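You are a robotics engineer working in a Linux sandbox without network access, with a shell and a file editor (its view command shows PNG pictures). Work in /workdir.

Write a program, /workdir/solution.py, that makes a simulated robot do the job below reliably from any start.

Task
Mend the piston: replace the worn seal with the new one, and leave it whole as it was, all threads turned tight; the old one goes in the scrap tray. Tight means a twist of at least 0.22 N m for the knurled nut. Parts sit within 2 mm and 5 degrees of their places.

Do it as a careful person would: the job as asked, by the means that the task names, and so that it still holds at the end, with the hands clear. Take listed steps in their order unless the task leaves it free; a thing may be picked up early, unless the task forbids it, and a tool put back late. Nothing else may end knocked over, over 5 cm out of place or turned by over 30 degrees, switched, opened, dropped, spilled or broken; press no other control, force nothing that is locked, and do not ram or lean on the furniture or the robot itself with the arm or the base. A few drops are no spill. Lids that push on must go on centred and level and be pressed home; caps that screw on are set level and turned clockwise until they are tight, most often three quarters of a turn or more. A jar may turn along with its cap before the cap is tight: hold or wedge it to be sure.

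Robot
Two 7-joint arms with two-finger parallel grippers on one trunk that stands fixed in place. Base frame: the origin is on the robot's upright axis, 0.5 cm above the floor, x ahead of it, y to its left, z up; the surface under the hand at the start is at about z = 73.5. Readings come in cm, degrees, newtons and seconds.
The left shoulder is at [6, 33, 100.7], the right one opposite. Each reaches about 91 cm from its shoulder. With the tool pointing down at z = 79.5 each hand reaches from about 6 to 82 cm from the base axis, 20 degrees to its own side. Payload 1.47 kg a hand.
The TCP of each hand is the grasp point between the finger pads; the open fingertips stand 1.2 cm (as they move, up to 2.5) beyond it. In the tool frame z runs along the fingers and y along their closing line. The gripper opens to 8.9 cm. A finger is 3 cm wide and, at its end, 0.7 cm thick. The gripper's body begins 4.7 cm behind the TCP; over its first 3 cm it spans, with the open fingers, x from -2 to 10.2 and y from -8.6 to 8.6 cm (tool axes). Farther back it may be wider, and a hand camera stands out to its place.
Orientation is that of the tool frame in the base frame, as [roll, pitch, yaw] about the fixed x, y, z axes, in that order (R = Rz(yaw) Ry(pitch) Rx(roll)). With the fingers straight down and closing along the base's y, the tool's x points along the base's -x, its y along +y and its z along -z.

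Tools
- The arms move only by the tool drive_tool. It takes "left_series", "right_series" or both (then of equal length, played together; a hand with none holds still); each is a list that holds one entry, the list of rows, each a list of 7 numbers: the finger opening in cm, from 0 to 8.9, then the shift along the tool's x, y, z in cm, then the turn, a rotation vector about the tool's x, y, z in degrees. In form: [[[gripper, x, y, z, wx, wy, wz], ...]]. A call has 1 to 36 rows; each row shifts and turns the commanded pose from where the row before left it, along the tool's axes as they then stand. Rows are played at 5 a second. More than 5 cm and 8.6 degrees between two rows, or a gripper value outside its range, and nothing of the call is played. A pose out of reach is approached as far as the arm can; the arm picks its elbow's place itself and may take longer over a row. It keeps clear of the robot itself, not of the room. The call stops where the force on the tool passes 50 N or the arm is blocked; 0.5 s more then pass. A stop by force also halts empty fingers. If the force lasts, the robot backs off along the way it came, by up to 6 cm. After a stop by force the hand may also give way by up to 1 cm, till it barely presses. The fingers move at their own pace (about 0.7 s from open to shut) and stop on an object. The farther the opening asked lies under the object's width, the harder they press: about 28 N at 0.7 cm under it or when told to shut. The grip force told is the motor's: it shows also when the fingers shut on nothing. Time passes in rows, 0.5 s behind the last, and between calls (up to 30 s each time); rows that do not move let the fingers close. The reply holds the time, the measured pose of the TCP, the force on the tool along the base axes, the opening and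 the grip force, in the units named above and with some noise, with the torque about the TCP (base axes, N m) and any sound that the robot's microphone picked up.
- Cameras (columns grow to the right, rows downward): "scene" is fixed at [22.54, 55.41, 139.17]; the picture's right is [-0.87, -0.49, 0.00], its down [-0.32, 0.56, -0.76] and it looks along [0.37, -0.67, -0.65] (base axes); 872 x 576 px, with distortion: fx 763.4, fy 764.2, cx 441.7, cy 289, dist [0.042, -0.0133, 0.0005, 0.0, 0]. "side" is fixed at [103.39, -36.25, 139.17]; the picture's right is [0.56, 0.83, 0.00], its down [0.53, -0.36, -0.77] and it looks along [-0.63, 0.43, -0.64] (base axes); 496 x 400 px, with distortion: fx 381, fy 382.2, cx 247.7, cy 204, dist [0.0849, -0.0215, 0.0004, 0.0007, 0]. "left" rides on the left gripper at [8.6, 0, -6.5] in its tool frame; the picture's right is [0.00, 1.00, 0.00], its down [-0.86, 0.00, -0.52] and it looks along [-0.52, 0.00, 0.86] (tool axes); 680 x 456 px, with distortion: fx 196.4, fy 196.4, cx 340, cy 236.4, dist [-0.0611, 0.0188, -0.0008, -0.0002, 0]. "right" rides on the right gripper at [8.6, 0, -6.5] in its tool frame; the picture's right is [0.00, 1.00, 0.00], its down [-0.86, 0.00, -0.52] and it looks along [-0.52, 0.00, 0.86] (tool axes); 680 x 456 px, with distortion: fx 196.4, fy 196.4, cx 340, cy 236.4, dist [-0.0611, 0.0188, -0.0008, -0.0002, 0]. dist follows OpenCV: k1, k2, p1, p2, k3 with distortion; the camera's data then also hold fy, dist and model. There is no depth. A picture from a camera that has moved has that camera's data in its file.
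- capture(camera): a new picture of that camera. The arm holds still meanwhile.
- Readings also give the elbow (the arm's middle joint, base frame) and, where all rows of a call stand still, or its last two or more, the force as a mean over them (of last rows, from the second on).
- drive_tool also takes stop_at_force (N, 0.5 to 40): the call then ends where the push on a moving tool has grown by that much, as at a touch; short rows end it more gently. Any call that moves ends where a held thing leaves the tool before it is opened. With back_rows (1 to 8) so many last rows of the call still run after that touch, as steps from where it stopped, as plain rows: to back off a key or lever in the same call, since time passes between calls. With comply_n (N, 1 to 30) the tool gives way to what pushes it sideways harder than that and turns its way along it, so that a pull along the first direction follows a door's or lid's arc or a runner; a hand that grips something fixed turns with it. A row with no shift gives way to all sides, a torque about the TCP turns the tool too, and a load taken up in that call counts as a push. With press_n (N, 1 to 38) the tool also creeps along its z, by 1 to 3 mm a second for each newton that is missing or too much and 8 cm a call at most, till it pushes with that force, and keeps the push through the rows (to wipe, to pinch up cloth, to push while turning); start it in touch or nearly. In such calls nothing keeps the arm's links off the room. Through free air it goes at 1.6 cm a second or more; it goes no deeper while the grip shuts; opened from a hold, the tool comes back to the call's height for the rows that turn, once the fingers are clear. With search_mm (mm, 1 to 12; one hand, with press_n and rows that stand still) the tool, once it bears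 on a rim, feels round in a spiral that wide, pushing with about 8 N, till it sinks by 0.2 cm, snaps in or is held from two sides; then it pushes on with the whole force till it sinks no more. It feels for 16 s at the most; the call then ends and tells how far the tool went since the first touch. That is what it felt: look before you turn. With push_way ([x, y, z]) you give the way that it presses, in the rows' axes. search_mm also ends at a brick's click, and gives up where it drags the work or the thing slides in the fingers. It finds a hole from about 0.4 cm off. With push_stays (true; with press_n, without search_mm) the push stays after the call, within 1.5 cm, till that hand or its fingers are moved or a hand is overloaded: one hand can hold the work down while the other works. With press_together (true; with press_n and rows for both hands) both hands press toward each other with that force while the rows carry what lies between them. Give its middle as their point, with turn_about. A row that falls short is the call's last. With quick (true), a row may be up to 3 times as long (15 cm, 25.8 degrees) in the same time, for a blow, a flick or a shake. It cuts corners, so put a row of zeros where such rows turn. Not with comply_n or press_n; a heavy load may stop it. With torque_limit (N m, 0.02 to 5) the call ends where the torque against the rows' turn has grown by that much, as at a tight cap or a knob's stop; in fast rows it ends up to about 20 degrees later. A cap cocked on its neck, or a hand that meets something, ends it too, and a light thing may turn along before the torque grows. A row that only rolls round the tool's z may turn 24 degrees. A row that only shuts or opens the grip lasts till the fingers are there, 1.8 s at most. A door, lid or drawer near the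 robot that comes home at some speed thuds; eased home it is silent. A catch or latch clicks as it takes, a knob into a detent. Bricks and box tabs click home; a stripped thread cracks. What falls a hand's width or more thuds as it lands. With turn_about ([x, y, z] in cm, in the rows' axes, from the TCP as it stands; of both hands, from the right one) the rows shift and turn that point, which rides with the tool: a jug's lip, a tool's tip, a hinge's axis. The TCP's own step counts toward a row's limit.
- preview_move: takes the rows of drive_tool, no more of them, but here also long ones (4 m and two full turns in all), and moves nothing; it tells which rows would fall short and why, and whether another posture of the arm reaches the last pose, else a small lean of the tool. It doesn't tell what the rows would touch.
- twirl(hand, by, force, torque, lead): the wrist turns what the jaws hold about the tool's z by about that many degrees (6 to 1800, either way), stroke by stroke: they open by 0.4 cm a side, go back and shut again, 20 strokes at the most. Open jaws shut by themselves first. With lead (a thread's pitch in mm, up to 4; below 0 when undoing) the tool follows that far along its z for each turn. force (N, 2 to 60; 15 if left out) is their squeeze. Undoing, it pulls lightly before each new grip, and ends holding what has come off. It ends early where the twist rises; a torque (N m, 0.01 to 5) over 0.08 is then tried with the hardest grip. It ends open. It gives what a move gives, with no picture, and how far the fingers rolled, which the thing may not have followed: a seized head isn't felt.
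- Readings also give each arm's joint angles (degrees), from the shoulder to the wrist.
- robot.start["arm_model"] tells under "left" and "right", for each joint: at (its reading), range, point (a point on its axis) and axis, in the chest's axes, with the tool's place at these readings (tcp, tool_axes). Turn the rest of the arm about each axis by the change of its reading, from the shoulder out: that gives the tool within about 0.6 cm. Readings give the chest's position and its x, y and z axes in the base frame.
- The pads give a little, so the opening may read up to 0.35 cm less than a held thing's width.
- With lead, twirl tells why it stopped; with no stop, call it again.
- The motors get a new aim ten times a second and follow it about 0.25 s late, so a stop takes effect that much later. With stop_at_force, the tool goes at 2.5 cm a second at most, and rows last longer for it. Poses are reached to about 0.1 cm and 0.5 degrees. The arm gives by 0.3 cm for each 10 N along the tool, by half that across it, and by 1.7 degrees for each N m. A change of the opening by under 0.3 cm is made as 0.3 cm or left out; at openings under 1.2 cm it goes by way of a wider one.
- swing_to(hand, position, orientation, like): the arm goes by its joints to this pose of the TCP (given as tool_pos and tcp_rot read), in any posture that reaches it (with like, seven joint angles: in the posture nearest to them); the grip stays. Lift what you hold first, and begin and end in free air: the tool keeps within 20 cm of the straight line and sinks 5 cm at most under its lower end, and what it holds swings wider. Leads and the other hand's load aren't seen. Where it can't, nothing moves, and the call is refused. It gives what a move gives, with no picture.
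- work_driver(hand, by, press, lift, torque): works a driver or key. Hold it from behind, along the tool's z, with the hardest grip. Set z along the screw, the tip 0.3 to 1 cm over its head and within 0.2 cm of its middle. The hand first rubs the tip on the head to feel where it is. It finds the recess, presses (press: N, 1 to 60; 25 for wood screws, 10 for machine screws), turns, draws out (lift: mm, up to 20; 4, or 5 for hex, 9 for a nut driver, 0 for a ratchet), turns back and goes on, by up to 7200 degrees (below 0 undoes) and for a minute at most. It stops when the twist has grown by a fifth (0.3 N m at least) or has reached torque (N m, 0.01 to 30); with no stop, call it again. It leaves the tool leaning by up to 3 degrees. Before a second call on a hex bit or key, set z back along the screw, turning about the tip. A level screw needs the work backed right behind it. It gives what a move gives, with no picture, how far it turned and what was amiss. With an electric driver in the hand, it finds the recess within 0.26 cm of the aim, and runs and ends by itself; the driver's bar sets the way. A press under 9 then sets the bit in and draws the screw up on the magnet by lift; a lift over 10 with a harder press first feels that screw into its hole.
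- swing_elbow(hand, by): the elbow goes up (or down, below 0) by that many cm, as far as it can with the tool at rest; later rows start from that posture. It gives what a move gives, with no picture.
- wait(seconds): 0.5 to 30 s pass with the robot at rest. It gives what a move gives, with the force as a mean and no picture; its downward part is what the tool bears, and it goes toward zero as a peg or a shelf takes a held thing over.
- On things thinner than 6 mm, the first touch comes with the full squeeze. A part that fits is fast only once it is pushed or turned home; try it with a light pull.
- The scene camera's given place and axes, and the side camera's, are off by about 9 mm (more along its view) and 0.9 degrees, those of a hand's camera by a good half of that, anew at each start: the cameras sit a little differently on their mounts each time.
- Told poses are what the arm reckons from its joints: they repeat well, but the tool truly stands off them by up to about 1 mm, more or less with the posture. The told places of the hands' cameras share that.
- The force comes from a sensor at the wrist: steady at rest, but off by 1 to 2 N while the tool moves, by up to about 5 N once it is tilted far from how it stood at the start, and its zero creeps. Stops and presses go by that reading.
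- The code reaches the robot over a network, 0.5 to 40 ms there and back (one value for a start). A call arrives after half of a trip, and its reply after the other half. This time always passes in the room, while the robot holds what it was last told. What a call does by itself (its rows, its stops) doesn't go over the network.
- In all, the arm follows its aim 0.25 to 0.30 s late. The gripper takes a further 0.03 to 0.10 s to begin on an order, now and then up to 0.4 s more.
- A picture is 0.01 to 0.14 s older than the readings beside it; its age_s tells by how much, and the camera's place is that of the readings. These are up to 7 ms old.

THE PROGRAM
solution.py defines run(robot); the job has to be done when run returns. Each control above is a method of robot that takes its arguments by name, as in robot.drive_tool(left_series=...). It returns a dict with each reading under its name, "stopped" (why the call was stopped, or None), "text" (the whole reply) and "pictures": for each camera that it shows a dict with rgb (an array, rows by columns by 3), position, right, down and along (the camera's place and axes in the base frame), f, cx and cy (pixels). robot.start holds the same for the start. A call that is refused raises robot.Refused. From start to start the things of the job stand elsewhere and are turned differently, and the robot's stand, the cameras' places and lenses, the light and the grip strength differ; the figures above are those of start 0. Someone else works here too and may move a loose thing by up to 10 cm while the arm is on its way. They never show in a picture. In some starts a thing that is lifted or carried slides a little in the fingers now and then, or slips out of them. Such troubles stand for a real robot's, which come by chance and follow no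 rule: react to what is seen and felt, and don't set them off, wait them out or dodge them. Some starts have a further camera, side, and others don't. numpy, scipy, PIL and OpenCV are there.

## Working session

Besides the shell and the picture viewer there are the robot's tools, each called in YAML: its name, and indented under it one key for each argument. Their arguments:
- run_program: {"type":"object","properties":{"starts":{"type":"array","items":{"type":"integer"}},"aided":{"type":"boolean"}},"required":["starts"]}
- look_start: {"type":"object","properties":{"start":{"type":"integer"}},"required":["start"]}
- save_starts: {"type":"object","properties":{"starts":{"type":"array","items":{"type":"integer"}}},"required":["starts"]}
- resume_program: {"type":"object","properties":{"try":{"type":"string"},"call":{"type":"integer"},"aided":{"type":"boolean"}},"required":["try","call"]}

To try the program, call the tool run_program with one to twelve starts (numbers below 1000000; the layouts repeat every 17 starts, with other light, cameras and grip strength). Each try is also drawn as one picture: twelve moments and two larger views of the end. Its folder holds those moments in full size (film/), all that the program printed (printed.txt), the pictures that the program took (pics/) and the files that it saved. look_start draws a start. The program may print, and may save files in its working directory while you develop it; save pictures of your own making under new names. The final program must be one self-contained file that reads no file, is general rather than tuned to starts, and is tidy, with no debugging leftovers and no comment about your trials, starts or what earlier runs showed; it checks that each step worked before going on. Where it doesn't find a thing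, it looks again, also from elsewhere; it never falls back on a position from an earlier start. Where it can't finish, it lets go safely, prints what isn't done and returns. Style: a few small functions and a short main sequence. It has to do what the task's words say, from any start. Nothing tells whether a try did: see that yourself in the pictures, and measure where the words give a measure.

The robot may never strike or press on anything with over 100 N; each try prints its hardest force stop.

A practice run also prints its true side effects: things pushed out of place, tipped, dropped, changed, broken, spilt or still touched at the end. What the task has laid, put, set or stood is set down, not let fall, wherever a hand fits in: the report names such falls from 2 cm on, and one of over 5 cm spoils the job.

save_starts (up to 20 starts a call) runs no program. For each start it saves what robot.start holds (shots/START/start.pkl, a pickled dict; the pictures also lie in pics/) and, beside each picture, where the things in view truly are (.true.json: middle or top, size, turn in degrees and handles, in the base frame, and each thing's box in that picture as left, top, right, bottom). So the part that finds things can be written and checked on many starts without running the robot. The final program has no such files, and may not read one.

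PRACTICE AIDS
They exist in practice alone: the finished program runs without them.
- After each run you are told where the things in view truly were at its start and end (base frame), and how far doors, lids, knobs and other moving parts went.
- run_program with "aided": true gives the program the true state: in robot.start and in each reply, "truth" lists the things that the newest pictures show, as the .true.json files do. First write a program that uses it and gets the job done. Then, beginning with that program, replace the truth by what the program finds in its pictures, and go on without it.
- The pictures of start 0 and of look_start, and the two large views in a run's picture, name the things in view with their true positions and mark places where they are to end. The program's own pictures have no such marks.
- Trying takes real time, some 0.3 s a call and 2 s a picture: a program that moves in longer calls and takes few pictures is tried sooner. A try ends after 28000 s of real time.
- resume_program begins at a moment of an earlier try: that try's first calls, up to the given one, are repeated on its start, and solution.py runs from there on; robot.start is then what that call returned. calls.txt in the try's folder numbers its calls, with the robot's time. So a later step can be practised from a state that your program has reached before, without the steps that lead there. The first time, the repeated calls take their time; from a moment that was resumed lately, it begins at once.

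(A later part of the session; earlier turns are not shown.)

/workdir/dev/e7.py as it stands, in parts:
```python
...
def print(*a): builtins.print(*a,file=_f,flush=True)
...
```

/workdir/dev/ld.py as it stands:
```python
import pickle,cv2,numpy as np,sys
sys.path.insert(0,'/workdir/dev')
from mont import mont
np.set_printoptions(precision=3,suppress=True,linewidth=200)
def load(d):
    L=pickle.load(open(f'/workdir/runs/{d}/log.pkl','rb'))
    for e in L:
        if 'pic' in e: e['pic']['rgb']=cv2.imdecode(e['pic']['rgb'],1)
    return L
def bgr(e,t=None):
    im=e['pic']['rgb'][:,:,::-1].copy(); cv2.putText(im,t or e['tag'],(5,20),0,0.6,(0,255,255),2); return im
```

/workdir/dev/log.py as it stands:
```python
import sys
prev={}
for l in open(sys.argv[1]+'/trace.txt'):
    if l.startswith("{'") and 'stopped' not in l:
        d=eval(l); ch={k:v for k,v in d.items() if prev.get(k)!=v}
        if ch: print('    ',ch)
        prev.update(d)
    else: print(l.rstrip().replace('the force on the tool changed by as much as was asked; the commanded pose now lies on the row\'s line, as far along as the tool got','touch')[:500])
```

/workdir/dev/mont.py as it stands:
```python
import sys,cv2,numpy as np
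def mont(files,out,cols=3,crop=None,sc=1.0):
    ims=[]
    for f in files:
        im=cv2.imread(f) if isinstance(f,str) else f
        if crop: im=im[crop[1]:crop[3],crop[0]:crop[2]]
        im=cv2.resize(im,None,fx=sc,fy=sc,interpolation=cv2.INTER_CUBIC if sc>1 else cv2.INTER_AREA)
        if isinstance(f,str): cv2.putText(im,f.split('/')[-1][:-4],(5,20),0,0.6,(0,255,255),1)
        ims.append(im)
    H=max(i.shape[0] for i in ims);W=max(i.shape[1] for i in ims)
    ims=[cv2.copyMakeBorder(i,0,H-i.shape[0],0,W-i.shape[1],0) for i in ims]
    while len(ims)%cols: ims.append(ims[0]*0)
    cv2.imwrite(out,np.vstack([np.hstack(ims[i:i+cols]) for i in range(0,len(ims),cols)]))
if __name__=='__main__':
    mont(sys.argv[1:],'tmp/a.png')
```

run_program:
  starts: [4,6,7,8,9,10,11,12]
  aided: true

```text
start 4: the program ran to its end; ended at 478 s after 190 calls; force stops 0; side effects: none; picture: runs/009_start4/film.png
truly, at the start (base frame, cm): filler piston middle [63.0, 3.6, 80.6], turned -83.0 degrees; seal middle [54.3, -21.0, 75.6], turned -76.0 degrees; guide ring middle [63.0, 3.6, 84.2], turned -83.0 degrees; end plate middle [63.0, 3.6, 85.3], turned -83.0 degrees; knurled nut middle [63.0, 3.6, 86.7], turned -83.0 degrees; worn seal middle [63.0, 3.6, 83.0], turned -83.0 degrees; scrap tray top [49.8, 20.1, 75.0], turned -99.0 degrees; scrap tray middle [49.8, 20.1, 76.1], turned -99.0 degrees; service tray middle [54.3, -21.0, 75.2], turned -76.0 degrees
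truly, at the end (base frame, cm): filler piston middle [63.0, 3.6, 80.6], turned -83.0 degrees; seal middle [63.1, 3.5, 83.0], turned -49.0 degrees; guide ring middle [63.0, 3.5, 84.2], turned -85.0 degrees; end plate middle [63.0, 3.5, 85.3], turned -88.0 degrees; knurled nut middle [63.0, 3.6, 86.7], turned 52.0 degrees; worn seal middle [49.5, 20.4, 75.6], turned -72.0 degrees; scrap tray top [49.9, 20.1, 75.0], turned -99.0 degrees; piston leaflet middle [83.4, 3.3, 87.9], turned -79.0 degrees; scrap tray middle [49.9, 20.1, 76.1], turned -99.0 degrees; service tray middle [54.3, -20.9, 75.2], turned -76.0 degrees

start 6: the program ran to its end; ended at 469 s after 190 calls; force stops 0; side effects: none; picture: runs/009_start6/film.png
truly, at the start (base frame, cm): filler piston middle [60.6, 0.6, 79.0], turned -88.0 degrees; seal middle [44.8, -21.6, 74.1], turned -93.0 degrees; guide ring middle [60.6, 0.6, 82.7], turned -88.0 degrees; end plate middle [60.6, 0.6, 83.8], turned -88.0 degrees; knurled nut middle [60.6, 0.6, 85.1], turned -88.0 degrees; worn seal middle [60.6, 0.6, 81.5], turned -88.0 degrees; scrap tray top [56.7, 20.5, 73.5], turned -131.0 degrees; service tray middle [44.8, -21.6, 73.7], turned -93.0 degrees; scrap tray middle [56.7, 20.5, 74.6], turned -131.0 degrees; piston leaflet middle [82.3, -9.0, 86.3], turned -90.0 degrees
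truly, at the end (base frame, cm): filler piston middle [60.6, 0.6, 79.0], turned -88.0 degrees; seal middle [60.6, 0.6, 81.5], turned -79.0 degrees; guide ring middle [60.6, 0.6, 82.6], turned -93.0 degrees; end plate middle [60.6, 0.6, 83.7], turned -92.0 degrees; knurled nut middle [60.6, 0.6, 85.1], turned -126.0 degrees; worn seal middle [56.8, 20.4, 74.1], turned -64.0 degrees; scrap tray top [56.7, 20.5, 73.5], turned -131.0 degrees; piston leaflet middle [82.3, -9.0, 86.3], turned -90.0 degrees; scrap tray middle [56.7, 20.5, 74.6], turned -131.0 degrees; service tray middle [44.8, -21.7, 73.7], turned -93.0 degrees

start 7: the program ran to its end; ended at 446 s after 175 calls; force stops 0; side effects: none; picture: runs/009_start7/film.png
truly, at the start (base frame, cm): filler piston middle [62.3, 10.5, 79.1], turned -81.0 degrees; seal middle [53.5, -13.4, 74.2], turned -78.0 degrees; guide ring middle [62.3, 10.5, 82.8], turned -81.0 degrees; end plate middle [62.3, 10.5, 83.9], turned -81.0 degrees; knurled nut middle [62.3, 10.5, 85.3], turned -81.0 degrees; worn seal middle [62.3, 10.5, 81.6], turned -81.0 degrees; scrap tray top [58.8, 32.2, 73.6], turned -118.0 degrees; service tray middle [53.5, -13.4, 73.8], turned -78.0 degrees
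truly, at the end (base frame, cm): filler piston middle [62.3, 10.5, 79.1], turned -81.0 degrees; seal middle [62.4, 10.5, 81.6], turned -64.0 degrees; guide ring middle [62.3, 10.6, 82.8], turned -84.0 degrees; end plate middle [62.4, 10.6, 83.9], turned -85.0 degrees; knurled nut middle [62.3, 10.5, 85.3], turned 57.0 degrees; worn seal middle [58.8, 32.2, 74.2], turned -60.0 degrees; scrap tray top [58.8, 32.2, 73.6], turned -118.0 degrees; piston leaflet middle [86.5, 8.6, 86.5], turned -89.0 degrees; scrap tray middle [58.8, 32.2, 74.7], turned -118.0 degrees; service tray middle [53.5, -13.4, 73.8], turned -78.0 degrees

start 8: the program ran to its end; ended at 477 s after 192 calls; force stops 0; side effects: none; picture: runs/009_start8/film.png
truly, at the start (base frame, cm): filler piston middle [55.8, 5.9, 78.9], turned -81.0 degrees; seal middle [58.9, -21.7, 74.0], turned -94.0 degrees; guide ring middle [55.8, 5.9, 82.6], turned -81.0 degrees; end plate middle [55.8, 5.9, 83.7], turned -81.0 degrees; knurled nut middle [55.8, 5.9, 85.1], turned -81.0 degrees; worn seal middle [55.8, 5.9, 81.4], turned -81.0 degrees; scrap tray top [56.0, 23.9, 73.4], turned -71.0 degrees; scrap tray middle [56.0, 23.9, 74.5], turned -71.0 degrees; service tray middle [58.9, -21.7, 73.6], turned -94.0 degrees
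truly, at the end (base frame, cm): filler piston middle [55.8, 5.9, 78.9], turned -81.0 degrees; seal middle [55.9, 5.9, 81.4], turned -73.0 degrees; guide ring middle [55.8, 5.9, 82.6], turned -81.0 degrees; end plate middle [55.8, 5.9, 83.7], turned -85.0 degrees; knurled nut middle [55.8, 5.9, 85.1], turned -112.0 degrees; worn seal middle [56.2, 23.9, 74.0], turned -57.0 degrees; scrap tray top [56.0, 23.9, 73.4], turned -71.0 degrees; scrap tray middle [56.0, 23.9, 74.5], turned -71.0 degrees; piston leaflet middle [85.8, 14.8, 86.3], turned -82.0 degrees; service tray middle [58.9, -21.7, 73.6], turned -94.0 degrees

start 9: the program ran to its end; ended at 462 s after 189 calls; force stops 0; side effects: none; picture: runs/009_start9/film.png
truly, at the start (base frame, cm): filler piston middle [50.0, -2.0, 80.6], turned -76.0 degrees; seal middle [51.3, -28.0, 75.7], turned -84.0 degrees; guide ring middle [50.0, -2.0, 84.3], turned -76.0 degrees; end plate middle [50.0, -2.0, 85.4], turned -76.0 degrees; knurled nut middle [50.0, -2.0, 86.8], turned -76.0 degrees; worn seal middle [50.0, -2.0, 83.1], turned -76.0 degrees; scrap tray top [63.1, 12.6, 75.1], turned -101.0 degrees; scrap tray middle [63.1, 12.6, 76.2], turned -101.0 degrees; service tray middle [51.3, -28.0, 75.3], turned -84.0 degrees
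truly, at the end (base frame, cm): filler piston middle [50.0, -2.0, 80.6], turned -76.0 degrees; seal middle [50.0, -2.0, 83.1], turned -57.0 degrees; guide ring middle [49.9, -2.0, 84.3], turned -79.0 degrees; end plate middle [49.9, -2.1, 85.4], turned -79.0 degrees; knurled nut middle [50.0, -2.0, 86.8], turned -110.0 degrees; worn seal middle [63.1, 12.5, 75.7], turned -70.0 degrees; scrap tray top [63.1, 12.6, 75.1], turned -101.0 degrees; scrap tray middle [63.1, 12.6, 76.2], turned -101.0 degrees; service tray middle [51.3, -28.0, 75.3], turned -84.0 degrees; piston leaflet middle [89.0, -12.9, 87.9], turned -93.0 degrees

start 10: the program ran to its end; ended at 475 s after 191 calls; force stops 0; side effects: none; picture: runs/009_start10/film.png
truly, at the start (base frame, cm): filler piston middle [45.2, -0.6, 80.4], turned -71.0 degrees; seal middle [47.3, -25.2, 75.4], turned -88.0 degrees; guide ring middle [45.2, -0.6, 84.0], turned -71.0 degrees; end plate middle [45.2, -0.6, 85.1], turned -71.0 degrees; knurled nut middle [45.2, -0.6, 86.5], turned -71.0 degrees; worn seal middle [45.2, -0.6, 82.8], turned -71.0 degrees; scrap tray top [57.6, 17.2, 74.8], turned -87.0 degrees; service tray middle [47.3, -25.2, 75.0], turned -88.0 degrees; scrap tray middle [57.6, 17.2, 75.9], turned -87.0 degrees
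truly, at the end (base frame, cm): filler piston middle [45.2, -0.6, 80.4], turned -71.0 degrees; seal middle [45.3, -0.6, 82.8], turned -65.0 degrees; guide ring middle [45.2, -0.7, 84.0], turned -77.0 degrees; end plate middle [45.2, -0.6, 85.1], turned -77.0 degrees; knurled nut middle [45.2, -0.6, 86.5], turned -112.0 degrees; worn seal middle [57.6, 17.1, 75.4], turned -63.0 degrees; scrap tray top [57.6, 17.2, 74.8], turned -87.0 degrees; scrap tray middle [57.6, 17.2, 75.9], turned -87.0 degrees; service tray middle [47.3, -25.3, 75.0], turned -88.0 degrees; piston leaflet middle [81.6, 4.4, 87.7], turned -99.0 degrees

start 11: the program ran to its end; ended at 238 s after 96 calls; force stops 0; side effects: none; picture: runs/009_start11/film.png
truly, at the start (base frame, cm): filler piston middle [63.5, 4.1, 79.5], turned -104.0 degrees; seal middle [72.8, -21.1, 74.5], turned -64.0 degrees; guide ring middle [63.5, 4.1, 83.1], turned -104.0 degrees; end plate middle [63.5, 4.1, 84.2], turned -104.0 degrees; knurled nut middle [63.5, 4.1, 85.6], turned -104.0 degrees; worn seal middle [63.5, 4.1, 81.9], turned -104.0 degrees; scrap tray top [65.9, 23.4, 73.9], turned -90.0 degrees; scrap tray middle [65.9, 23.4, 75.0], turned -90.0 degrees; service tray middle [72.8, -21.1, 74.1], turned -64.0 degrees
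truly, at the end (base frame, cm): filler piston middle [63.5, 4.1, 79.5], turned -104.0 degrees; seal middle [72.7, -21.6, 74.5], turned -64.0 degrees; guide ring middle [53.7, 13.5, 74.1], turned -99.0 degrees; end plate middle [53.9, -5.6, 74.0], turned -112.0 degrees; knurled nut middle [50.0, 3.9, 74.4], turned 71.0 degrees; worn seal middle [65.9, 23.4, 74.5], turned -84.0 degrees; scrap tray top [65.9, 23.4, 73.9], turned -90.0 degrees; service tray middle [72.8, -21.2, 74.1], turned -64.0 degrees; scrap tray middle [65.9, 23.4, 75.0], turned -90.0 degrees
lost picked seal

start 12: the program ran to its end; ended at 217 s after 78 calls; force stops 0; side effects: none; picture: runs/009_start12/film.png
truly, at the start (base frame, cm): filler piston middle [62.1, 3.3, 80.0], turned -115.0 degrees; seal middle [47.8, -17.8, 75.0], turned -92.0 degrees; guide ring middle [62.1, 3.3, 83.6], turned -115.0 degrees; end plate middle [62.1, 3.3, 84.7], turned -115.0 degrees; knurled nut middle [62.1, 3.3, 86.1], turned -115.0 degrees; worn seal middle [62.1, 3.3, 82.4], turned -115.0 degrees; scrap tray top [66.8, 24.1, 74.4], turned -121.0 degrees; service tray middle [47.8, -17.8, 74.6], turned -92.0 degrees; scrap tray middle [66.8, 24.1, 75.5], turned -121.0 degrees
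truly, at the end (base frame, cm): filler piston middle [61.9, 3.5, 80.0], turned -117.0 degrees; seal middle [47.8, -17.8, 75.0], turned -92.0 degrees; guide ring middle [45.1, 9.4, 74.6], turned -119.0 degrees; end plate middle [48.8, 1.2, 74.5], turned -123.0 degrees; knurled nut middle [53.3, 13.5, 74.9], turned 69.0 degrees; worn seal middle [62.0, 3.5, 83.4], turned -118.0 degrees; scrap tray top [66.8, 24.1, 74.4], turned -121.0 degrees; piston leaflet middle [85.0, -0.8, 87.3], turned -114.0 degrees; scrap tray middle [66.8, 24.1, 75.5], turned -121.0 degrees; service tray middle [47.8, -17.8, 74.6], turned -92.0 degrees
lost lifted worn seal
```

```bash
cd /workdir && python3 dev/log.py runs/009_start12 | awk '/## worn seal/{c++} c==1' | cut -c1-230 | head -30; echo; python3 dev/log.py runs/009_start11 | tail -12 | cut -c1-200; grep -l MOVED runs/009*/trace.txt; grep -c "left the tool" runs/009*/trace.txt; for s in 4 6 7 8 9 10 11 12; do echo $s $(grep ^pull runs/009_start$s/trace.txt | sed 's/.*F \[[^,]*,[^,]*, \([^]]*\)\].*/\1/' | tr '\n' ' ') '|' $(grep ^push runs/009_start$s/trace.txt | sed 's/.*F \[[^,]*,[^,]*, \([^]]*\)\].*/\1/' | tr '\n' ' ') gf $(grep ^pull runs/009_start$s/trace.txt | head -1| sed 's/.*gf \([^ ]*\).*/\1/'); done
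```

```text
## worn seal
go t 199.4 [44.99, 9.51, 90.02] [-179.9, -0.2, -176.1] F [-0.4, 0.3, 0.4] T [-0.05, -0.06, 0.0] w 6.48 gf 0.1 | None []
go t 201.4 [62.15, 3.34, 89.92] [-179.9, -0.1, -173.0] F [0.1, 0.4, 0.0] T [-0.06, 0.03, 0.01] w 6.48 gf 0.0 | None []
go t 204.6 [62.1, 3.33, 84.14] [-179.9, -0.1, -173.0] F [-0.2, 0.4, 0.3] T [-0.08, -0.02, 0.01] w 6.48 gf 0.0 | None []
grip t 205.9 [62.1, 3.35, 84.14] [-179.9, -0.1, -173.0] F [-0.3, 0.9, 0.4] T [-0.24, -0.05, 0.0] w 5.2 gf 27.7 | None []
     {'worn seal': ([62.1, 3.3, 82.5], -115.0, 0)}
pull t 207.0 [62.1, 3.35, 84.14] [-179.9, -0.1, -173.0] F [0.8, -0.1, -3.7] T [-0.07, -0.01, 0.02] w 5.2 gf 27.8 | None []
pull t 208.0 [62.1, 3.35, 84.15] [-179.9, -0.2, -173.0] F [3.1, -1.4, -9.3] T [-0.16, -0.06, 0.01] w 5.2 gf 27.6 | None []
pull t 209.0 [62.11, 3.37, 84.29] [180.0, -0.4, -173.1] F [-1.3, 0.1, -11.6] T [-0.07, 0.02, 0.01] w 5.2 gf 27.8 | None []
pull t 210.0 [62.15, 3.35, 84.79] [-179.9, -0.1, -173.0] F [-0.3, 0.8, -11.4] T [-0.06, 0.01, 0.01] w 5.2 gf 27.8 | None []
pull t 211.0 [62.14, 3.36, 85.02] [-179.9, -0.2, -173.0] F [-0.2, 0.5, -12.2] T [-0.09, -0.03, 0.0] w 5.2 gf 27.8 | None []
pull t 213.2 [62.39, 3.4, 86.71] [180.0, 0.1, -172.8] F [-0.7, 1.6, -0.1] T [-0.07, 0.0, 0.01] w 0.96 gf 27.9 | stopped in row 2 (left hand): the held thing left the tool; the commanded pose is now the measured one []
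go t 215.1 [62.54, 3.3, 90.24] [-179.8, 0.4, -172.8] F [-0.3, 0.5, 0.6] T [-0.08, -0.03, 0.01] w 0.0 gf 22.8 | stopped in row 8 (left hand): the held thing left the tool; the commanded pose is now the measured one []
     {'filler piston': ([61.9, 3.5, 80.0], -117.0, 0), 'worn seal': ([62.0, 3.5, 83.4], -118.0, 0)}
go t 217.0 [62.48, 3.33, 100.03] [-179.7, 0.5, -172.8] F [0.1, 0.7, 0.4] T [-0.12, 0.03, 0.0] w 8.88 gf 0.1 | None []

grip t 220.7 [65.93, 23.46, 76.42] [179.8, 0.1, -154.0] F [0.1, -0.3, 0.1] T [0.07, 0.01, 0.0] w 6.61 gf 0.0 | None []
go t 222.0 [65.91, 23.38, 80.54] [179.8, 0.1, -154.0] F [0.0, -0.3, 0.0] T [0.05, 0.0, 0.0] w 6.61 gf 0.1 | None []
     {'worn seal': ([65.9, 23.4, 74.5], -84.0, 0)}
go t 223.4 [65.88, 23.44, 95.42] [180.0, -0.1, -154.2] F [-0.1, -0.1, -0.5] T [0.04, -0.02, 0.0] w 6.61 gf 0.1 | None []
swing t 225.5 [35.99, 33.04, 105.5] [179.9, 0.0, -140.0] F [0.1, 0.0, -0.3] T [0.03, 0.01, 0.0] w 6.61 gf 0.1 | None []
[20.7, -36.8, -15.0, 133.6, -9.0, 82.3, -130.2]
go t 228.4 [70.4, -21.66, 105.4] [180.0, -0.1, 154.5] F [-0.4, 0.3, 0.0] T [-0.06, -0.05, 0.0] w 6.61 gf 0.0 | None []
go t 230.9 [70.35, -21.8, 80.32] [-179.8, -0.2, 154.5] F [0.0, 0.4, 0.0] T [-0.06, 0.0, 0.01] w 6.61 gf 0.1 | None []
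go t 233.3 [70.47, -21.63, 77.07] [179.8, 0.0, 154.6] F [-1.1, 0.3, 1.2] T [-0.1, -0.04, 0.01] w 6.61 gf 0.0 | stopped in row 6 (right hand): touch []
grip t 235.0 [70.58, -21.63, 77.53] [-180.0, 0.0, 154.7] F [-2.0, -0.3, 8.4] T [-0.1, -0.01, 0.01] w 0.0 gf 22.2 | None []
     {'seal': ([72.7, -21.6, 74.5], -64.0, 0), 'service tray': ([72.8, -21.2, 74.1], -64.0, 0)}
go t 237.4 [70.65, -21.61, 99.97] [-180.0, -0.2, 154.7] F [0.2, 0.3, -0.1] T [-0.05, 0.04, 0.01] w 8.85 gf 0.1 | None []
runs/009_start10/trace.txt:0
runs/009_start11/trace.txt:0
runs/009_start12/trace.txt:2
runs/009_start4/trace.txt:0
runs/009_start6/trace.txt:0
runs/009_start7/trace.txt:0
runs/009_start8/trace.txt:0
runs/009_start9/trace.txt:0
4 -3.6 -8.5 -9.7 -11.1 -11.1 -10.6 0.6 | 3.9 8.3 10.0 10.7 13.2 13.4 11.7 11.7 11.7 11.7 14.0 16.9 20.2 gf 27.8
6 -6.0 -9.6 -12.5 -14.2 -15.0 -14.7 -14.5 -0.5 | 5.3 7.5 9.1 7.6 7.6 6.8 7.7 7.6 9.3 12.7 15.5 20.2 gf 27.7
7 -4.7 -7.0 -7.2 -7.2 -7.2 -6.2 -1.7 | 6.0 8.3 10.4 12.3 13.6 12.8 12.8 13.4 13.9 13.5 12.3 17.5 20.2 gf 27.7
8 -4.4 -5.1 -5.6 -5.4 -6.0 -5.8 -5.7 -3.5 0.2 | 6.5 8.1 10.3 12.4 10.6 10.6 11.0 10.3 10.7 12.5 16.0 18.9 23.2 gf 28.0
9 -4.7 -10.5 -11.4 -12.4 -12.3 -12.3 -12.1 -0.4 | 7.1 7.5 6.4 6.6 6.7 6.7 6.5 9.9 15.0 17.7 20.3 gf 27.8
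10 -4.1 -7.3 -7.9 -9.1 -8.5 -8.3 -8.4 -7.1 0.3 | 9.1 10.8 14.5 14.4 15.2 14.3 14.5 14.5 14.2 15.5 18.8 23.2 gf 28.5
11 -3.9 -5.4 -5.6 -5.7 -5.3 -5.8 -4.7 -2.7 -0.4 | gf 27.9
12 -3.7 -9.3 -11.6 -11.4 -12.2 -0.1 | gf 27.8
```

```bash
cd /workdir && cat > dev/slide.py <<'E'
import pickle,sys,glob,numpy as np
from scipy.spatial.transform import Rotation as Ro
np.set_printoptions(precision=2,suppress=True,linewidth=200)
for d in sys.argv[1:]:
    L=pickle.load(open(d+'/log.pkl','rb')); out=[]; ref=None
    s0=np.array(L[0]['truth']['seal']['centre'])
    for e in L:
        w=e['tag'].split(' ',1)
        if w[0]=='lying' and w[1]=='seal': out.append(f"seal moved {np.linalg.norm(np.array(e['truth']['seal']['centre'])-s0):.1f}")
        if w[0] in('taken','picked','lifted','carry','above'):
            h=e['h'];c=e['cap']; R=Ro.from_euler('xyz',c[h+'_tcp_rot'],degrees=True); t=e['truth'][w[1]]
            o=R.inv().apply(np.array(t['centre'])-c[h+'_tool_pos'])
            if w[0] in('taken','picked'): ref=o
            elif 0.17<np.abs(o-ref).max()<2 and w[1]!='knurled nut' or t['tilt']>1: out.append(f"{e['tag']} {o-ref} tilt {t['tilt']}")
    print(d,out)
E
python3 dev/slide.py runs/007* runs/009*
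```

```text
Traceback (most recent call last):
  File "/workdir/dev/slide.py", line 11, in <module>
    h=e['h'];c=e['cap']; R=Ro.from_euler('xyz',c[h+'_tcp_rot'],degrees=True); t=e['truth'][w[1]]
                                               ~^^^^^^^^^^^^^^
KeyError: 'right_tcp_rot'
```

```bash
cd /workdir && sed -i "s/c=e\['cap'\]/c=e['read']/" dev/slide.py && python3 dev/slide.py runs/007* runs/009*; python3 -c "
import pickle
L=pickle.load(open('runs/009_start4/log.pkl','rb')); print(L[0]['cap']); print({k:v for k,v in L[0]['pic'].items() if k!='rgb'}); print(L[0]['truth']['filler piston'])"
```

```text
runs/007_start1 ['seal moved 0.0']
runs/007_start2 ['seal moved 0.0']
runs/007_start3 ['seal moved 0.0']
runs/007_start5 ['seal moved 0.0']
runs/009_start10 ['seal moved 0.0']
runs/009_start11 ['seal moved 0.0']
runs/009_start12 []
runs/009_start4 ['seal moved 0.0', 'seal moved 32.0', 'seal moved 32.0']
runs/009_start6 ['seal moved 0.0']
runs/009_start7 ['lifted knurled nut [ 0.   -0.    0.11] tilt 2', 'carry knurled nut [0.02 0.03 0.46] tilt 2', 'seal moved 0.0']
runs/009_start8 ['seal moved 0.0']
runs/009_start9 ['seal moved 0.0']
{'stopped': None, 'text': 'taken', 'taken': ''}
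{'position': array([ 47.3 ,   6.06, 108.99]), 'right': array([-0.1314,  0.9914,  0.0012]), 'down': array([0.8463, 0.1116, 0.521 ]), 'along': array([ 0.5163,  0.0695, -0.8535]), 'f': 196.4, 'cx': 340.0, 'cy': 236.4, 'fy': 196.4, 'dist': array([-0.0611,  0.0188, -0.0008, -0.0002,  0.    ]), 'model': 'radial', 'age_s': 0.124}
{'name': 'filler piston', 'centre': [63.0, 3.6, 80.6], 'size': [13.0, 13.0, 11.9], 'yaw': -83.0, 'tilt': 0, 'foot_top_z': [74.6, 86.5]}
```

```bash
cd /workdir && python3 -c "
import sys;sys.path.insert(0,'dev')
from ld import *
ims=[]
for d in ['007_start1','007_start3','007_start5','009_start4','009_start6','009_start7','009_start8','009_start9','009_start10']:
    L=load(d)
    for t in ('lying knurled nut','lying end plate','lying guide ring','lying worn seal','lying seal','stack end plate','stack guide ring','stack worn seal','done seal'):
        e=[e for e in L if e['tag']==t][0]
        ims.append(e['pic']['rgb'][185:305,275:405,::-1].copy())
mont(ims,'tmp/a.png',9,sc=1.25)
"
```

```text
(no output)
```

View /workdir/tmp/a.png

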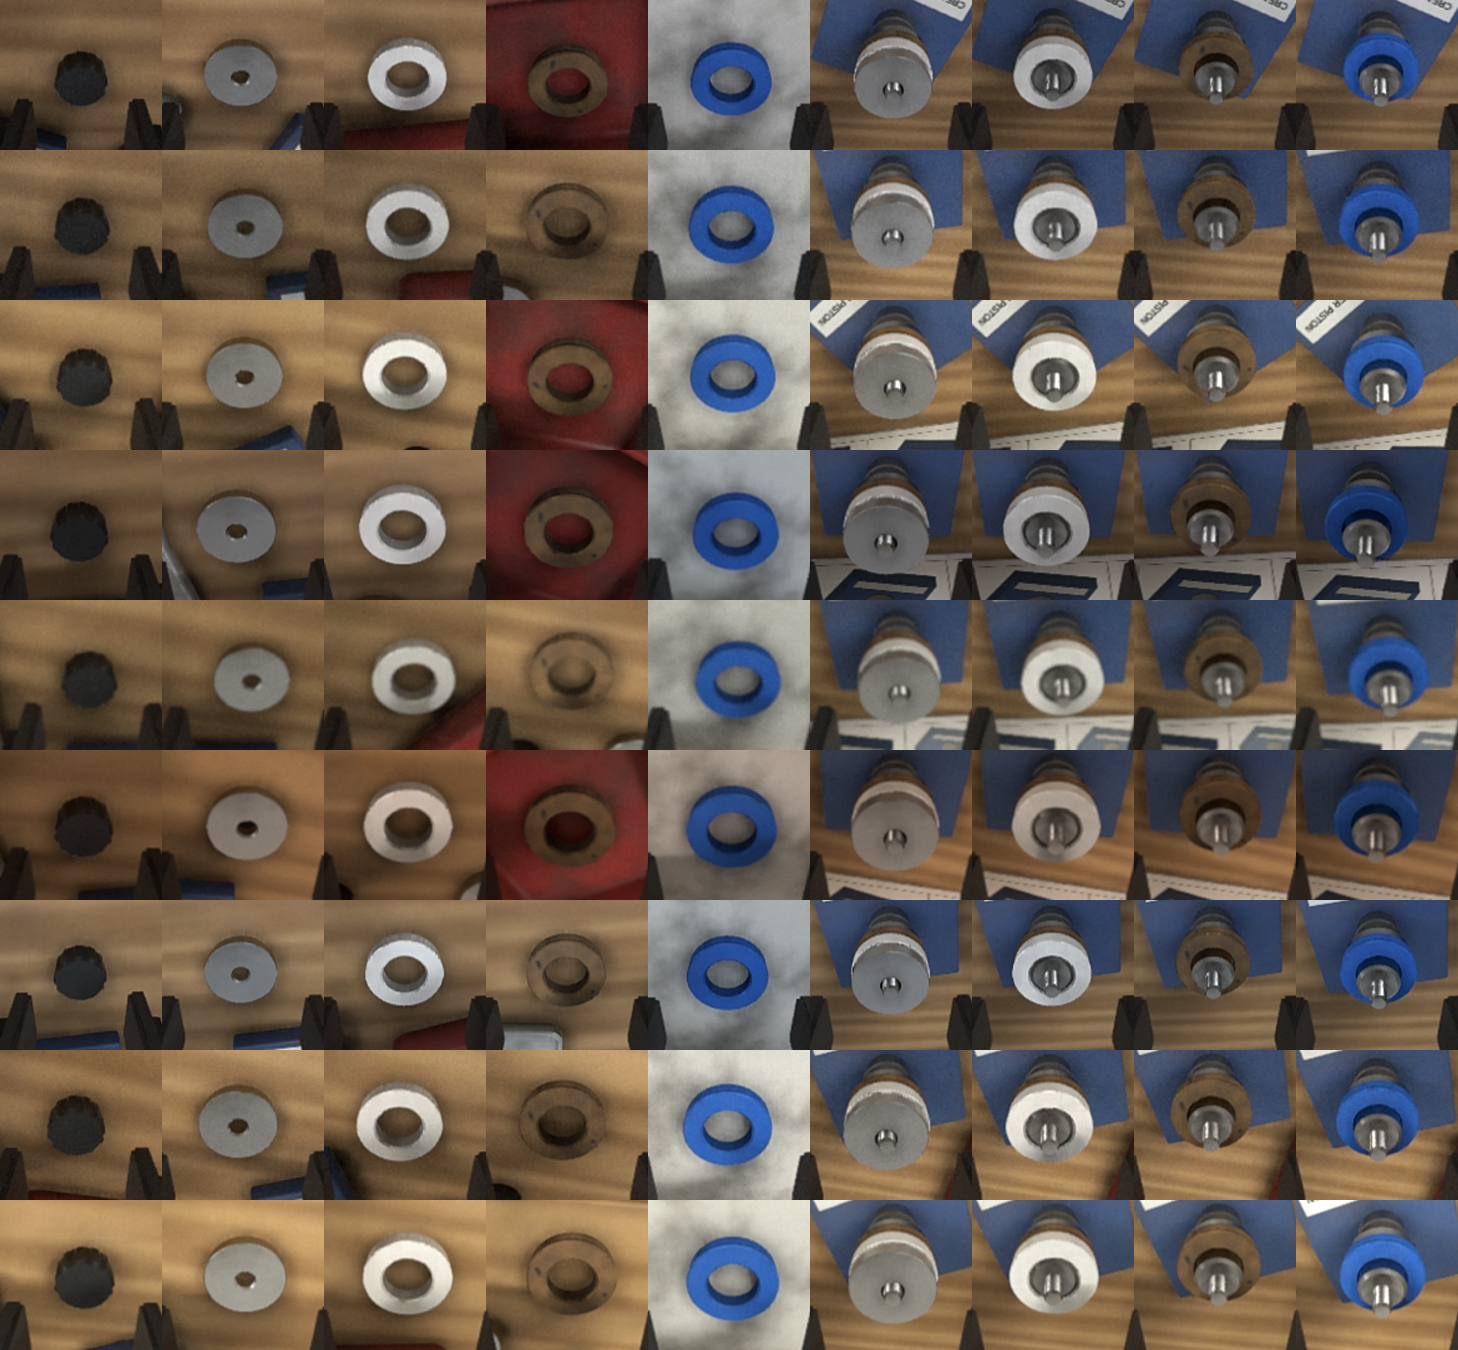

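```bash
cd /workdir && cat > dev/geo.py <<'E'
import sys;sys.path.insert(0,'dev')
from ld import *
from scipy.optimize import least_squares
from scipy.spatial.transform import Rotation as Ro
RUNS=['007_start1','007_start2','007_start3','007_start5','009_start4','009_start6','009_start7','009_start8','009_start9','009_start10','009_start11','009_start12']
def project(e,X,m):
    p=e['pic']; A=np.array([p['right'],p['down'],p['along']])
    d=Ro.from_rotvec(m[3:6],degrees=True).apply((X.reshape(-1,3)-p['position'])@A.T-m[:3]).reshape(X.shape)
    x=d[...,0]/d[...,2]; y=d[...,1]/d[...,2]
    k1,k2,p1,p2,k3=p['dist']; r=x*x+y*y; g=1+r*(k1+r*(k2+r*k3)); f=1+(m[6] if len(m)>6 else 0)
    return np.stack([p['cx']+f*p['f']*(x*g+2*p1*x*y+p2*(r+2*x*x)),p['cy']+f*p['fy']*(y*g+p1*(r+2*y*y)+2*p2*x*y)],-1)
def samp(e,uv): return cv2.remap(e['pic']['rgb'].astype('f4'),uv[...,0].astype('f4'),uv[...,1].astype('f4'),cv2.INTER_CUBIC)
if __name__=='__main__':
    ims=[]
    for d in RUNS[:6]:
        L=load(d); e=[e for e in L if e['tag']=='taken guide ring'][0]; t=e['truth']['filler piston']; a=np.radians(t['yaw'])
        g=np.arange(-8,8,0.04); u,v=np.meshgrid(g,-g)
        X=np.dstack([t['centre'][0]+u*np.cos(a)-v*np.sin(a),t['centre'][1]+u*np.sin(a)+v*np.cos(a),u*0+t['foot_top_z'][0]+1.5])
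        ims.append(samp(e,project(e,X,np.zeros(6))).clip(0,255).astype('u1')[:,:,::-1].copy())
    mont(ims,'tmp/a.png',3)
E
python3 dev/geo.py
```

```text
(no output)
```

View /workdir/tmp/a.png

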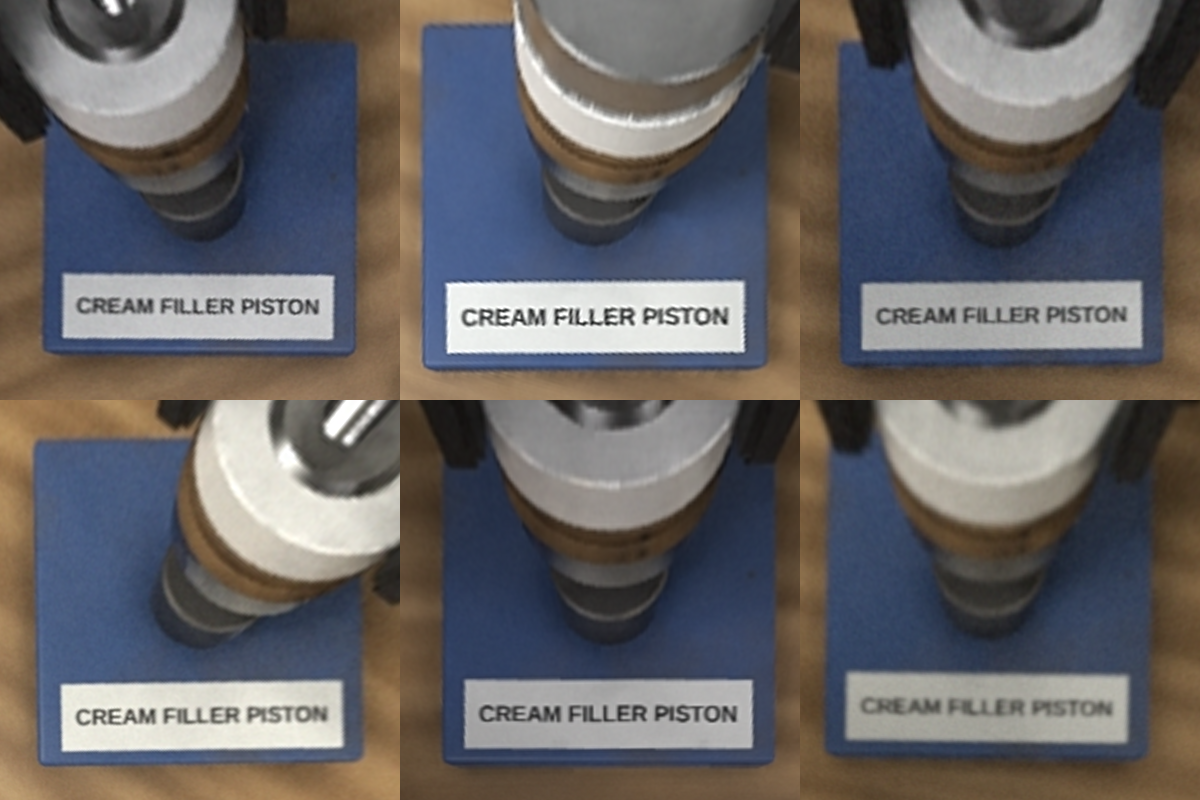

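```bash
cd /workdir && cat > dev/geo2.py <<'E'
import sys;sys.path.insert(0,'dev')
from geo import *
def label(x,g):
    a,b,c=g[:3]; t=np.linspace(-.92,.92,16); s=np.linspace(-.7,.7,6)
    P=np.r_[np.c_[a*t,t*0+b],np.c_[a*t,t*0-b],np.c_[s*0+a,b*s],np.c_[s*0-a,b*s]]+[0,-c]
    N=np.r_[[[0,1]]*16,[[0,-1]]*16,[[1,0]]*6,[[-1,0]]*6]
    R=Ro.from_euler('z',x[3],degrees=True)
    return R.apply(np.c_[P,P[:,0]*0])+x[:3],R.apply(np.c_[N,P[:,0]*0])
def snap(e,P,N,m,reach):
    a=project(e,P,m); t=project(e,P+0.01*np.cross([0,0,1],N),m)-a; n=np.c_[-t[:,1],t[:,0]]; n/=np.linalg.norm(n,axis=1)[:,None]
    n*=np.sign(((project(e,P+.01*N,m)-a)*n).sum(1))[:,None]
    s=np.arange(-reach-1,reach+1.01,.1); pr=samp(e,a[:,None]+s[None,:,None]*n[:,None])[...,0]
    from scipy.ndimage import gaussian_filter1d
    g=-gaussian_filter1d(pr,6,axis=1,order=1)[:,10:-10]; k=g.argmax(1)
    return a+s[10:-10][k,None]*n,n
G=[5.55,1.33,4.6]
out=[]
for d in RUNS:
    L=load(d); E=[e for e in L[:6]]; t=E[0]['truth']['filler piston']; x0=np.array([*t['centre'][:2],t['foot_top_z'][0]+1.5,t['yaw']])
    T=[]
    for e in E:
        m=np.zeros(6); best=None
        P,N=label(x0,G)
        o=np.mgrid[-1.5:1.51:.15,-1.5:1.51:.15,0:1].reshape(3,-1).T
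        sc=(samp(e,project(e,P-.3*N+o[:,None],m))-samp(e,project(e,P+.3*N+o[:,None],m)))[...,0].mean(1)
        x=x0+[*o[sc.argmax()],0]
        for r in(4,2,2):
            q,n=snap(e,*label(x,G),m,r)
            x=least_squares(lambda x:((project(e,label(x,G)[0],m)-q)*n).sum(1),x,loss='soft_l1',f_scale=.3).x
        T.append((q,n))
    def res(v):
        return np.concatenate([((project(e,label(v[:4],[v[4],v[5],G[2]])[0],v[7:])-q)*n).sum(1)+v[6] for e,(q,n) in zip(E,T)]+[[100*(v[2]-x0[2])]])
    r=least_squares(res,np.r_[x0,G[:2],0,np.zeros(7)],loss='soft_l1',f_scale=.3); v=r.x
    o=Ro.from_euler('z',-v[3],degrees=True).apply(v[:3]-x0[:3])
    print(d,E[0]['h'],o[:2],round(v[3]-x0[3],1),v[4:7],v[7:],np.std(r.fun).round(3)); out.append([*o[:2],*v[4:7]])
print(np.mean(out,0),np.std(out,0))
E
python3 dev/geo2.py
```

```text
007_start1 right [-0.01  -0.027] -0.2 [5.506 1.308 0.087] [ 0.1   -0.396 -0.562  0.532 -0.018  0.162  0.001] 0.118
007_start2 left [0.014 0.081] -0.4 [ 5.558  1.369 -0.441] [-0.227 -0.012  0.844 -0.481  0.067 -0.549  0.025] 1.228
007_start3 right [-0.083 -0.013] 0.5 [5.486 1.298 0.208] [ 0.001 -0.069  0.259  0.008 -0.27   0.013 -0.   ] 0.11
007_start5 right [-0.034 -0.017] 0.4 [ 5.538  1.327 -0.006] [ 0.028 -0.152  0.11   0.168  0.252 -0.312  0.009] 0.29
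009_start4 left [ 0.075 -0.001] 0.0 [ 5.547  1.353 -0.273] [ 0.178 -0.221  0.239 -0.075 -0.113 -0.138  0.019] 0.129
009_start6 right [-0.019 -0.005] -0.6 [5.485 1.293 0.455] [-0.612 -0.441  0.194  0.273 -0.361  0.014  0.   ] 0.121
009_start7 left [-0.02  0.15] -0.3 [5.492 1.296 0.303] [-0.227 -0.025  1.006  0.35  -0.16   0.351 -0.   ] 0.128
009_start8 right [0.017 0.041] -0.2 [5.478 1.287 0.191] [ 0.048 -0.109 -0.373  0.721 -0.407 -0.587 -0.006] 0.135
009_start9 right [-0.108 -0.042] 0.4 [5.481 1.297 0.15 ] [ 0.092 -0.099  0.75   0.017 -0.863 -0.138  0.004] 0.119
009_start10 right [0.015 0.016] -0.2 [5.462 1.273 0.443] [ 0.128 -0.192  1.613 -0.101  0.624  0.348 -0.013] 0.131
009_start11 left [-0.102 -0.015] 0.2 [ 5.525  1.323 -0.07 ] [-0.283  0.069 -0.524 -0.158  0.197  0.232  0.008] 0.119
009_start12 left [-0.06   0.022] -0.3 [5.541 1.321 0.147] [-0.119 -0.362  0.649 -0.002 -0.404 -0.085 -0.   ] 0.17
[-0.026  0.016  5.508  1.312  0.099] [0.052 0.052 0.031 0.027 0.255]
```

```bash
cd /workdir && for s in 6 10; do python3 dev/log.py runs/009_start$s | awk '/## seal/{c++} c==1' | sed 's/T \[[^]]*\]//; s/| None \[\]//; s/stopped in row//' | cut -c1-190 | awk '!/^push/ || n++%3==0' | awk '!/^turn/ || m++%3==0' | grep -v "^go.*gf 0\.[0-9] $" | head -44; done 2>/dev/null
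```

```text
## seal
grip t 261.7 [44.8, -21.61, 75.99] [-179.9, 0.1, 161.3] F [-1.2, -0.8, 2.6]  w 4.4 gf 24.4 
     {'service tray': ([44.8, -21.7, 73.7], -93.0, 0)}
go t 263.6 [44.73, -21.63, 89.15] [-179.9, 0.1, 161.2] F [-0.7, 0.0, -0.8]  w 4.4 gf 23.8 
go t 266.0 [60.56, 0.58, 89.12] [-179.8, 0.2, 176.4] F [-0.5, -0.3, -0.5]  w 4.4 gf 23.8 
     {'seal': ([60.6, 0.6, 87.2], -78.0, 0)}
go t 270.3 [60.67, 0.64, 85.15] [179.9, 0.1, 176.8] F [0.2, 0.3, -0.5]  w 5.05 gf 27.5 |  19 (right hand): touch []
     {'seal': ([60.6, 0.6, 83.3], -78.0, 0)}
wiggle t 275.7 [60.64, 0.62, 84.96] [179.7, 0.1, 176.8] F [-1.7, 0.6, 3.3]  w 5.05 gf 28.1 
     {'seal': ([60.6, 0.6, 83.1], -78.0, 0)}
push t 276.6 [60.64, 0.62, 84.96] [179.7, 0.2, 176.8] F [-0.5, -0.2, 5.3]  w 5.05 gf 28.0 
push t 279.5 [60.63, 0.61, 84.37] [179.6, 0.4, 176.8] F [-0.5, -0.1, 7.6]  w 5.05 gf 27.8 
push t 282.3 [60.58, 0.6, 83.71] [179.6, 0.4, 176.8] F [-0.4, -0.2, 7.7]  w 5.05 gf 27.4 
push t 285.1 [60.57, 0.61, 83.35] [179.7, 0.4, 176.8] F [-0.8, 0.4, 12.7]  w 5.05 gf 27.6 
grip t 289.2 [60.57, 0.61, 83.35] [179.8, 0.3, 176.8] F [-0.6, -0.5, 0.1]  w 6.55 gf 0.2 
     {'seal': ([60.6, 0.6, 81.5], -78.0, 0)}
## guide ring
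go t 297.4 [48.21, 13.67, 75.12] [-179.7, -0.2, 179.8] F [-0.5, -0.4, 0.9]  w 6.55 gf 0.3 |  5 (right hand): touch []
grip t 298.7 [48.26, 13.76, 75.42] [-180.0, -0.1, 179.9] F [-0.8, 0.3, 4.1]  w 5.08 gf 27.9 
     {'guide ring': ([48.5, 13.7, 73.7], -84.0, 0)}
go t 300.7 [48.17, 13.55, 89.04] [-179.9, -0.3, 179.9] F [-0.6, -0.4, -0.9]  w 5.08 gf 27.6 
go t 302.6 [60.62, 0.59, 89.07] [-179.9, -0.2, 176.6] F [-0.6, -0.3, -0.1]  w 5.08 gf 28.3 
     {'guide ring': ([60.9, 0.6, 87.3], -88.0, 0)}
go t 306.6 [60.56, 0.61, 85.37] [-179.9, -0.3, 176.6] F [-1.2, -0.1, 0.1]  w 5.08 gf 28.0 |  17 (right hand): touch []
     {'guide ring': ([60.8, 0.6, 83.6], -88.0, 1)}
wiggle t 312.0 [60.41, 0.61, 84.4] [-179.9, -0.2, 176.7] F [-6.6, -1.3, 3.0]  w 5.08 gf 28.0 
     {'guide ring': ([60.6, 0.6, 82.7], -88.0, 0)}
grip t 313.8 [60.41, 0.6, 84.4] [-179.9, -0.2, 176.7] F [-0.7, -0.3, -0.1]  w 6.47 gf 0.1 
## end plate
grip t 323.4 [48.04, 4.77, 75.43] [-180.0, 0.0, 179.9] F [-1.1, -0.2, 0.2]  w 4.75 gf 27.7 
go t 325.4 [47.97, 4.73, 89.06] [-180.0, 0.0, 179.9] F [-0.3, -0.2, -1.7]  w 4.75 gf 27.8 
go t 327.1 [60.77, 0.55, 89.02] [179.9, 0.2, 176.4] F [-0.5, -0.4, -1.6]  w 4.75 gf 27.9 
     {'end plate': ([60.5, 0.6, 87.2], -89.0, 0)}
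go t 331.0 [60.81, 0.56, 85.61] [179.8, 0.2, 176.4] F [-0.6, -0.1, 0.2]  w 4.75 gf 27.2 |  15 (right hand): touch []
     {'end plate': ([60.6, 0.6, 83.8], -88.0, 0)}
grip t 332.4 [60.81, 0.56, 85.61] [179.8, 0.2, 176.4] F [-0.7, -0.5, -0.1]  w 6.2 gf 0.2 
## knurled nut
grip t 341.5 [47.85, -4.35, 75.74] [180.0, -0.1, 179.5] F [-0.7, -0.3, 0.0]  w 3.35 gf 28.0 
go t 343.5 [47.83, -4.3, 89.12] [180.0, -0.2, 179.5] F [-0.6, -0.2, -0.2]  w 3.35 gf 28.1 
go t 345.3 [60.53, 0.56, 89.24] [-180.0, 0.0, 176.8] F [-0.5, -0.1, -0.3]  w 3.35 gf 27.9 
     {'knurled nut': ([60.6, 0.6, 87.5], -86.0, 0)}
go t 347.5 [60.46, 0.65, 87.51] [-179.9, -0.3, 176.9] F [-2.7, -1.2, -2.9]  w 3.27 gf 27.8 |  9 (right hand): touch []
     {'knurled nut': ([60.6, 0.6, 85.8], -77.0, 0)}
wiggle t 352.9 [60.47, 0.61, 87.46] [180.0, -0.3, 176.9] F [-3.3, 0.0, 1.3]  w 3.33 gf 28.0 
## seal
grip t 264.9 [47.24, -25.3, 77.27] [-179.7, -0.1, 155.7] F [-0.4, 0.4, 2.6]  w 4.56 gf 25.1 
     {'seal': ([47.3, -25.3, 75.4], -88.0, 0), 'service tray': ([47.3, -25.3, 75.0], -88.0, 0)}
go t 267.5 [47.27, -25.19, 90.4] [-179.8, 0.1, 155.6] F [0.2, 0.2, -0.2]  w 4.52 gf 25.4 
go t 269.8 [45.15, -0.58, 90.27] [-179.7, -0.2, -179.7] F [0.2, 0.1, 0.1]  w 4.52 gf 25.1 
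     {'seal': ([45.2, -0.6, 88.4], -64.0, 0)}
go t 273.9 [45.16, -0.58, 86.61] [-179.8, -0.1, -179.8] F [1.2, 0.9, -0.5]  w 5.16 gf 27.9 |  17 (right hand): touch []
     {'seal': ([45.2, -0.6, 84.9], -64.0, 0)}
wiggle t 279.3 [45.21, -0.61, 86.4] [-179.9, -0.1, -179.7] F [0.8, 1.4, 3.2]  w 5.16 gf 28.0 
     {'seal': ([45.3, -0.6, 84.7], -64.0, 0)}
push t 280.3 [45.22, -0.6, 86.37] [-179.8, -0.1, -179.8] F [-3.4, -1.5, 9.1]  w 5.16 gf 28.2 
push t 283.1 [45.22, -0.63, 86.04] [179.9, 0.3, -179.8] F [-1.7, -1.2, 14.4]  w 5.2 gf 28.8 
push t 286.0 [45.21, -0.62, 85.37] [179.8, 0.4, -179.9] F [-0.5, -0.3, 14.5]  w 5.2 gf 27.6 
push t 288.9 [45.21, -0.61, 84.59] [179.8, 0.4, -179.9] F [-0.3, -0.3, 15.5]  w 5.2 gf 27.8 
grip t 293.0 [45.21, -0.61, 84.55] [179.9, 0.5, -179.8] F [0.0, 0.3, 0.0]  w 6.56 gf 0.1 
     {'seal': ([45.3, -0.6, 82.8], -64.0, 0)}
## guide ring
go t 301.6 [44.49, 20.1, 76.61] [-179.9, -0.4, -180.0] F [0.2, 1.5, 1.9]  w 5.92 gf 1.2 |  5 (right hand): touch []
grip t 303.3 [44.48, 20.04, 76.8] [-179.9, -0.4, -180.0] F [-0.7, -0.1, 6.3]  w 4.96 gf 26.7 
     {'guide ring': ([44.8, 20.0, 75.0], -74.0, 0)}
go t 305.3 [44.51, 19.96, 90.21] [-179.5, -0.8, 180.0] F [0.1, 0.2, -0.9]  w 4.96 gf 27.3 
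go t 307.5 [45.16, -0.65, 90.28] [-179.7, -0.5, 179.9] F [0.2, 0.2, -0.5]  w 4.96 gf 27.1 
     {'guide ring': ([45.4, -0.7, 88.6], -74.0, 0)}
go t 311.4 [45.06, -0.66, 86.67] [-179.9, -0.2, 179.9] F [-0.6, 0.6, -0.1]  w 4.96 gf 27.1 |  17 (right hand): touch []
     {'guide ring': ([45.3, -0.7, 85.0], -74.0, 0)}
wiggle t 316.8 [44.98, -0.66, 85.77] [-179.9, -0.2, -179.9] F [-4.6, 0.2, 2.6]  w 4.96 gf 27.2 
     {'guide ring': ([45.3, -0.7, 84.0], -74.0, 0)}
grip t 318.6 [44.97, -0.66, 85.77] [-179.9, -0.1, 179.9] F [-0.2, 0.2, 0.1]  w 6.43 gf 0.0 
## end plate
grip t 328.3 [40.81, 12.16, 76.81] [180.0, -0.1, 179.9] F [0.5, 1.0, 1.6]  w 4.67 gf 27.6 
     {'end plate': ([40.5, 12.2, 74.9], -71.0, 0)}
go t 330.3 [40.78, 12.15, 90.3] [180.0, -0.1, 179.9] F [0.1, 0.1, -1.6]  w 4.67 gf 27.6 
go t 332.0 [45.43, -0.58, 90.35] [180.0, 0.0, 179.9] F [0.0, 0.3, -1.3]  w 4.64 gf 26.1 
     {'end plate': ([45.2, -0.6, 88.5], -74.0, 0)}
go t 335.8 [45.45, -0.62, 87.0] [180.0, 0.0, 179.9] F [0.2, 0.3, 0.2]  w 4.64 gf 26.5 |  15 (right hand): touch []
     {'end plate': ([45.2, -0.6, 85.1], -74.0, 0)}
grip t 337.2 [45.45, -0.62, 87.0] [180.0, 0.0, 179.9] F [0.0, 0.1, 0.1]  w 6.2 gf 0.0 
## knurled nut
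grip t 346.4 [34.12, -8.45, 77.03] [-180.0, -0.1, 179.9] F [0.0, 0.1, 0.4]  w 3.28 gf 28.1 
     {'knurled nut': ([34.2, -8.5, 75.3], -74.0, 0)}
go t 348.4 [34.16, -8.42, 90.5] [-180.0, -0.1, 179.9] F [0.0, 0.5, -0.5]  w 3.28 gf 27.2 
go t 350.2 [45.17, -0.62, 90.44] [-180.0, -0.1, 179.9] F [0.0, -0.1, -0.2]  w 3.28 gf 28.1 
     {'knurled nut': ([45.3, -0.6, 88.8], -74.0, 0)}
go t 352.5 [45.08, -0.63, 88.79] [-180.0, -0.1, 179.9] F [-0.3, 0.2, 0.4]  w 3.28 gf 27.6 |  9 (right hand): touch []
```

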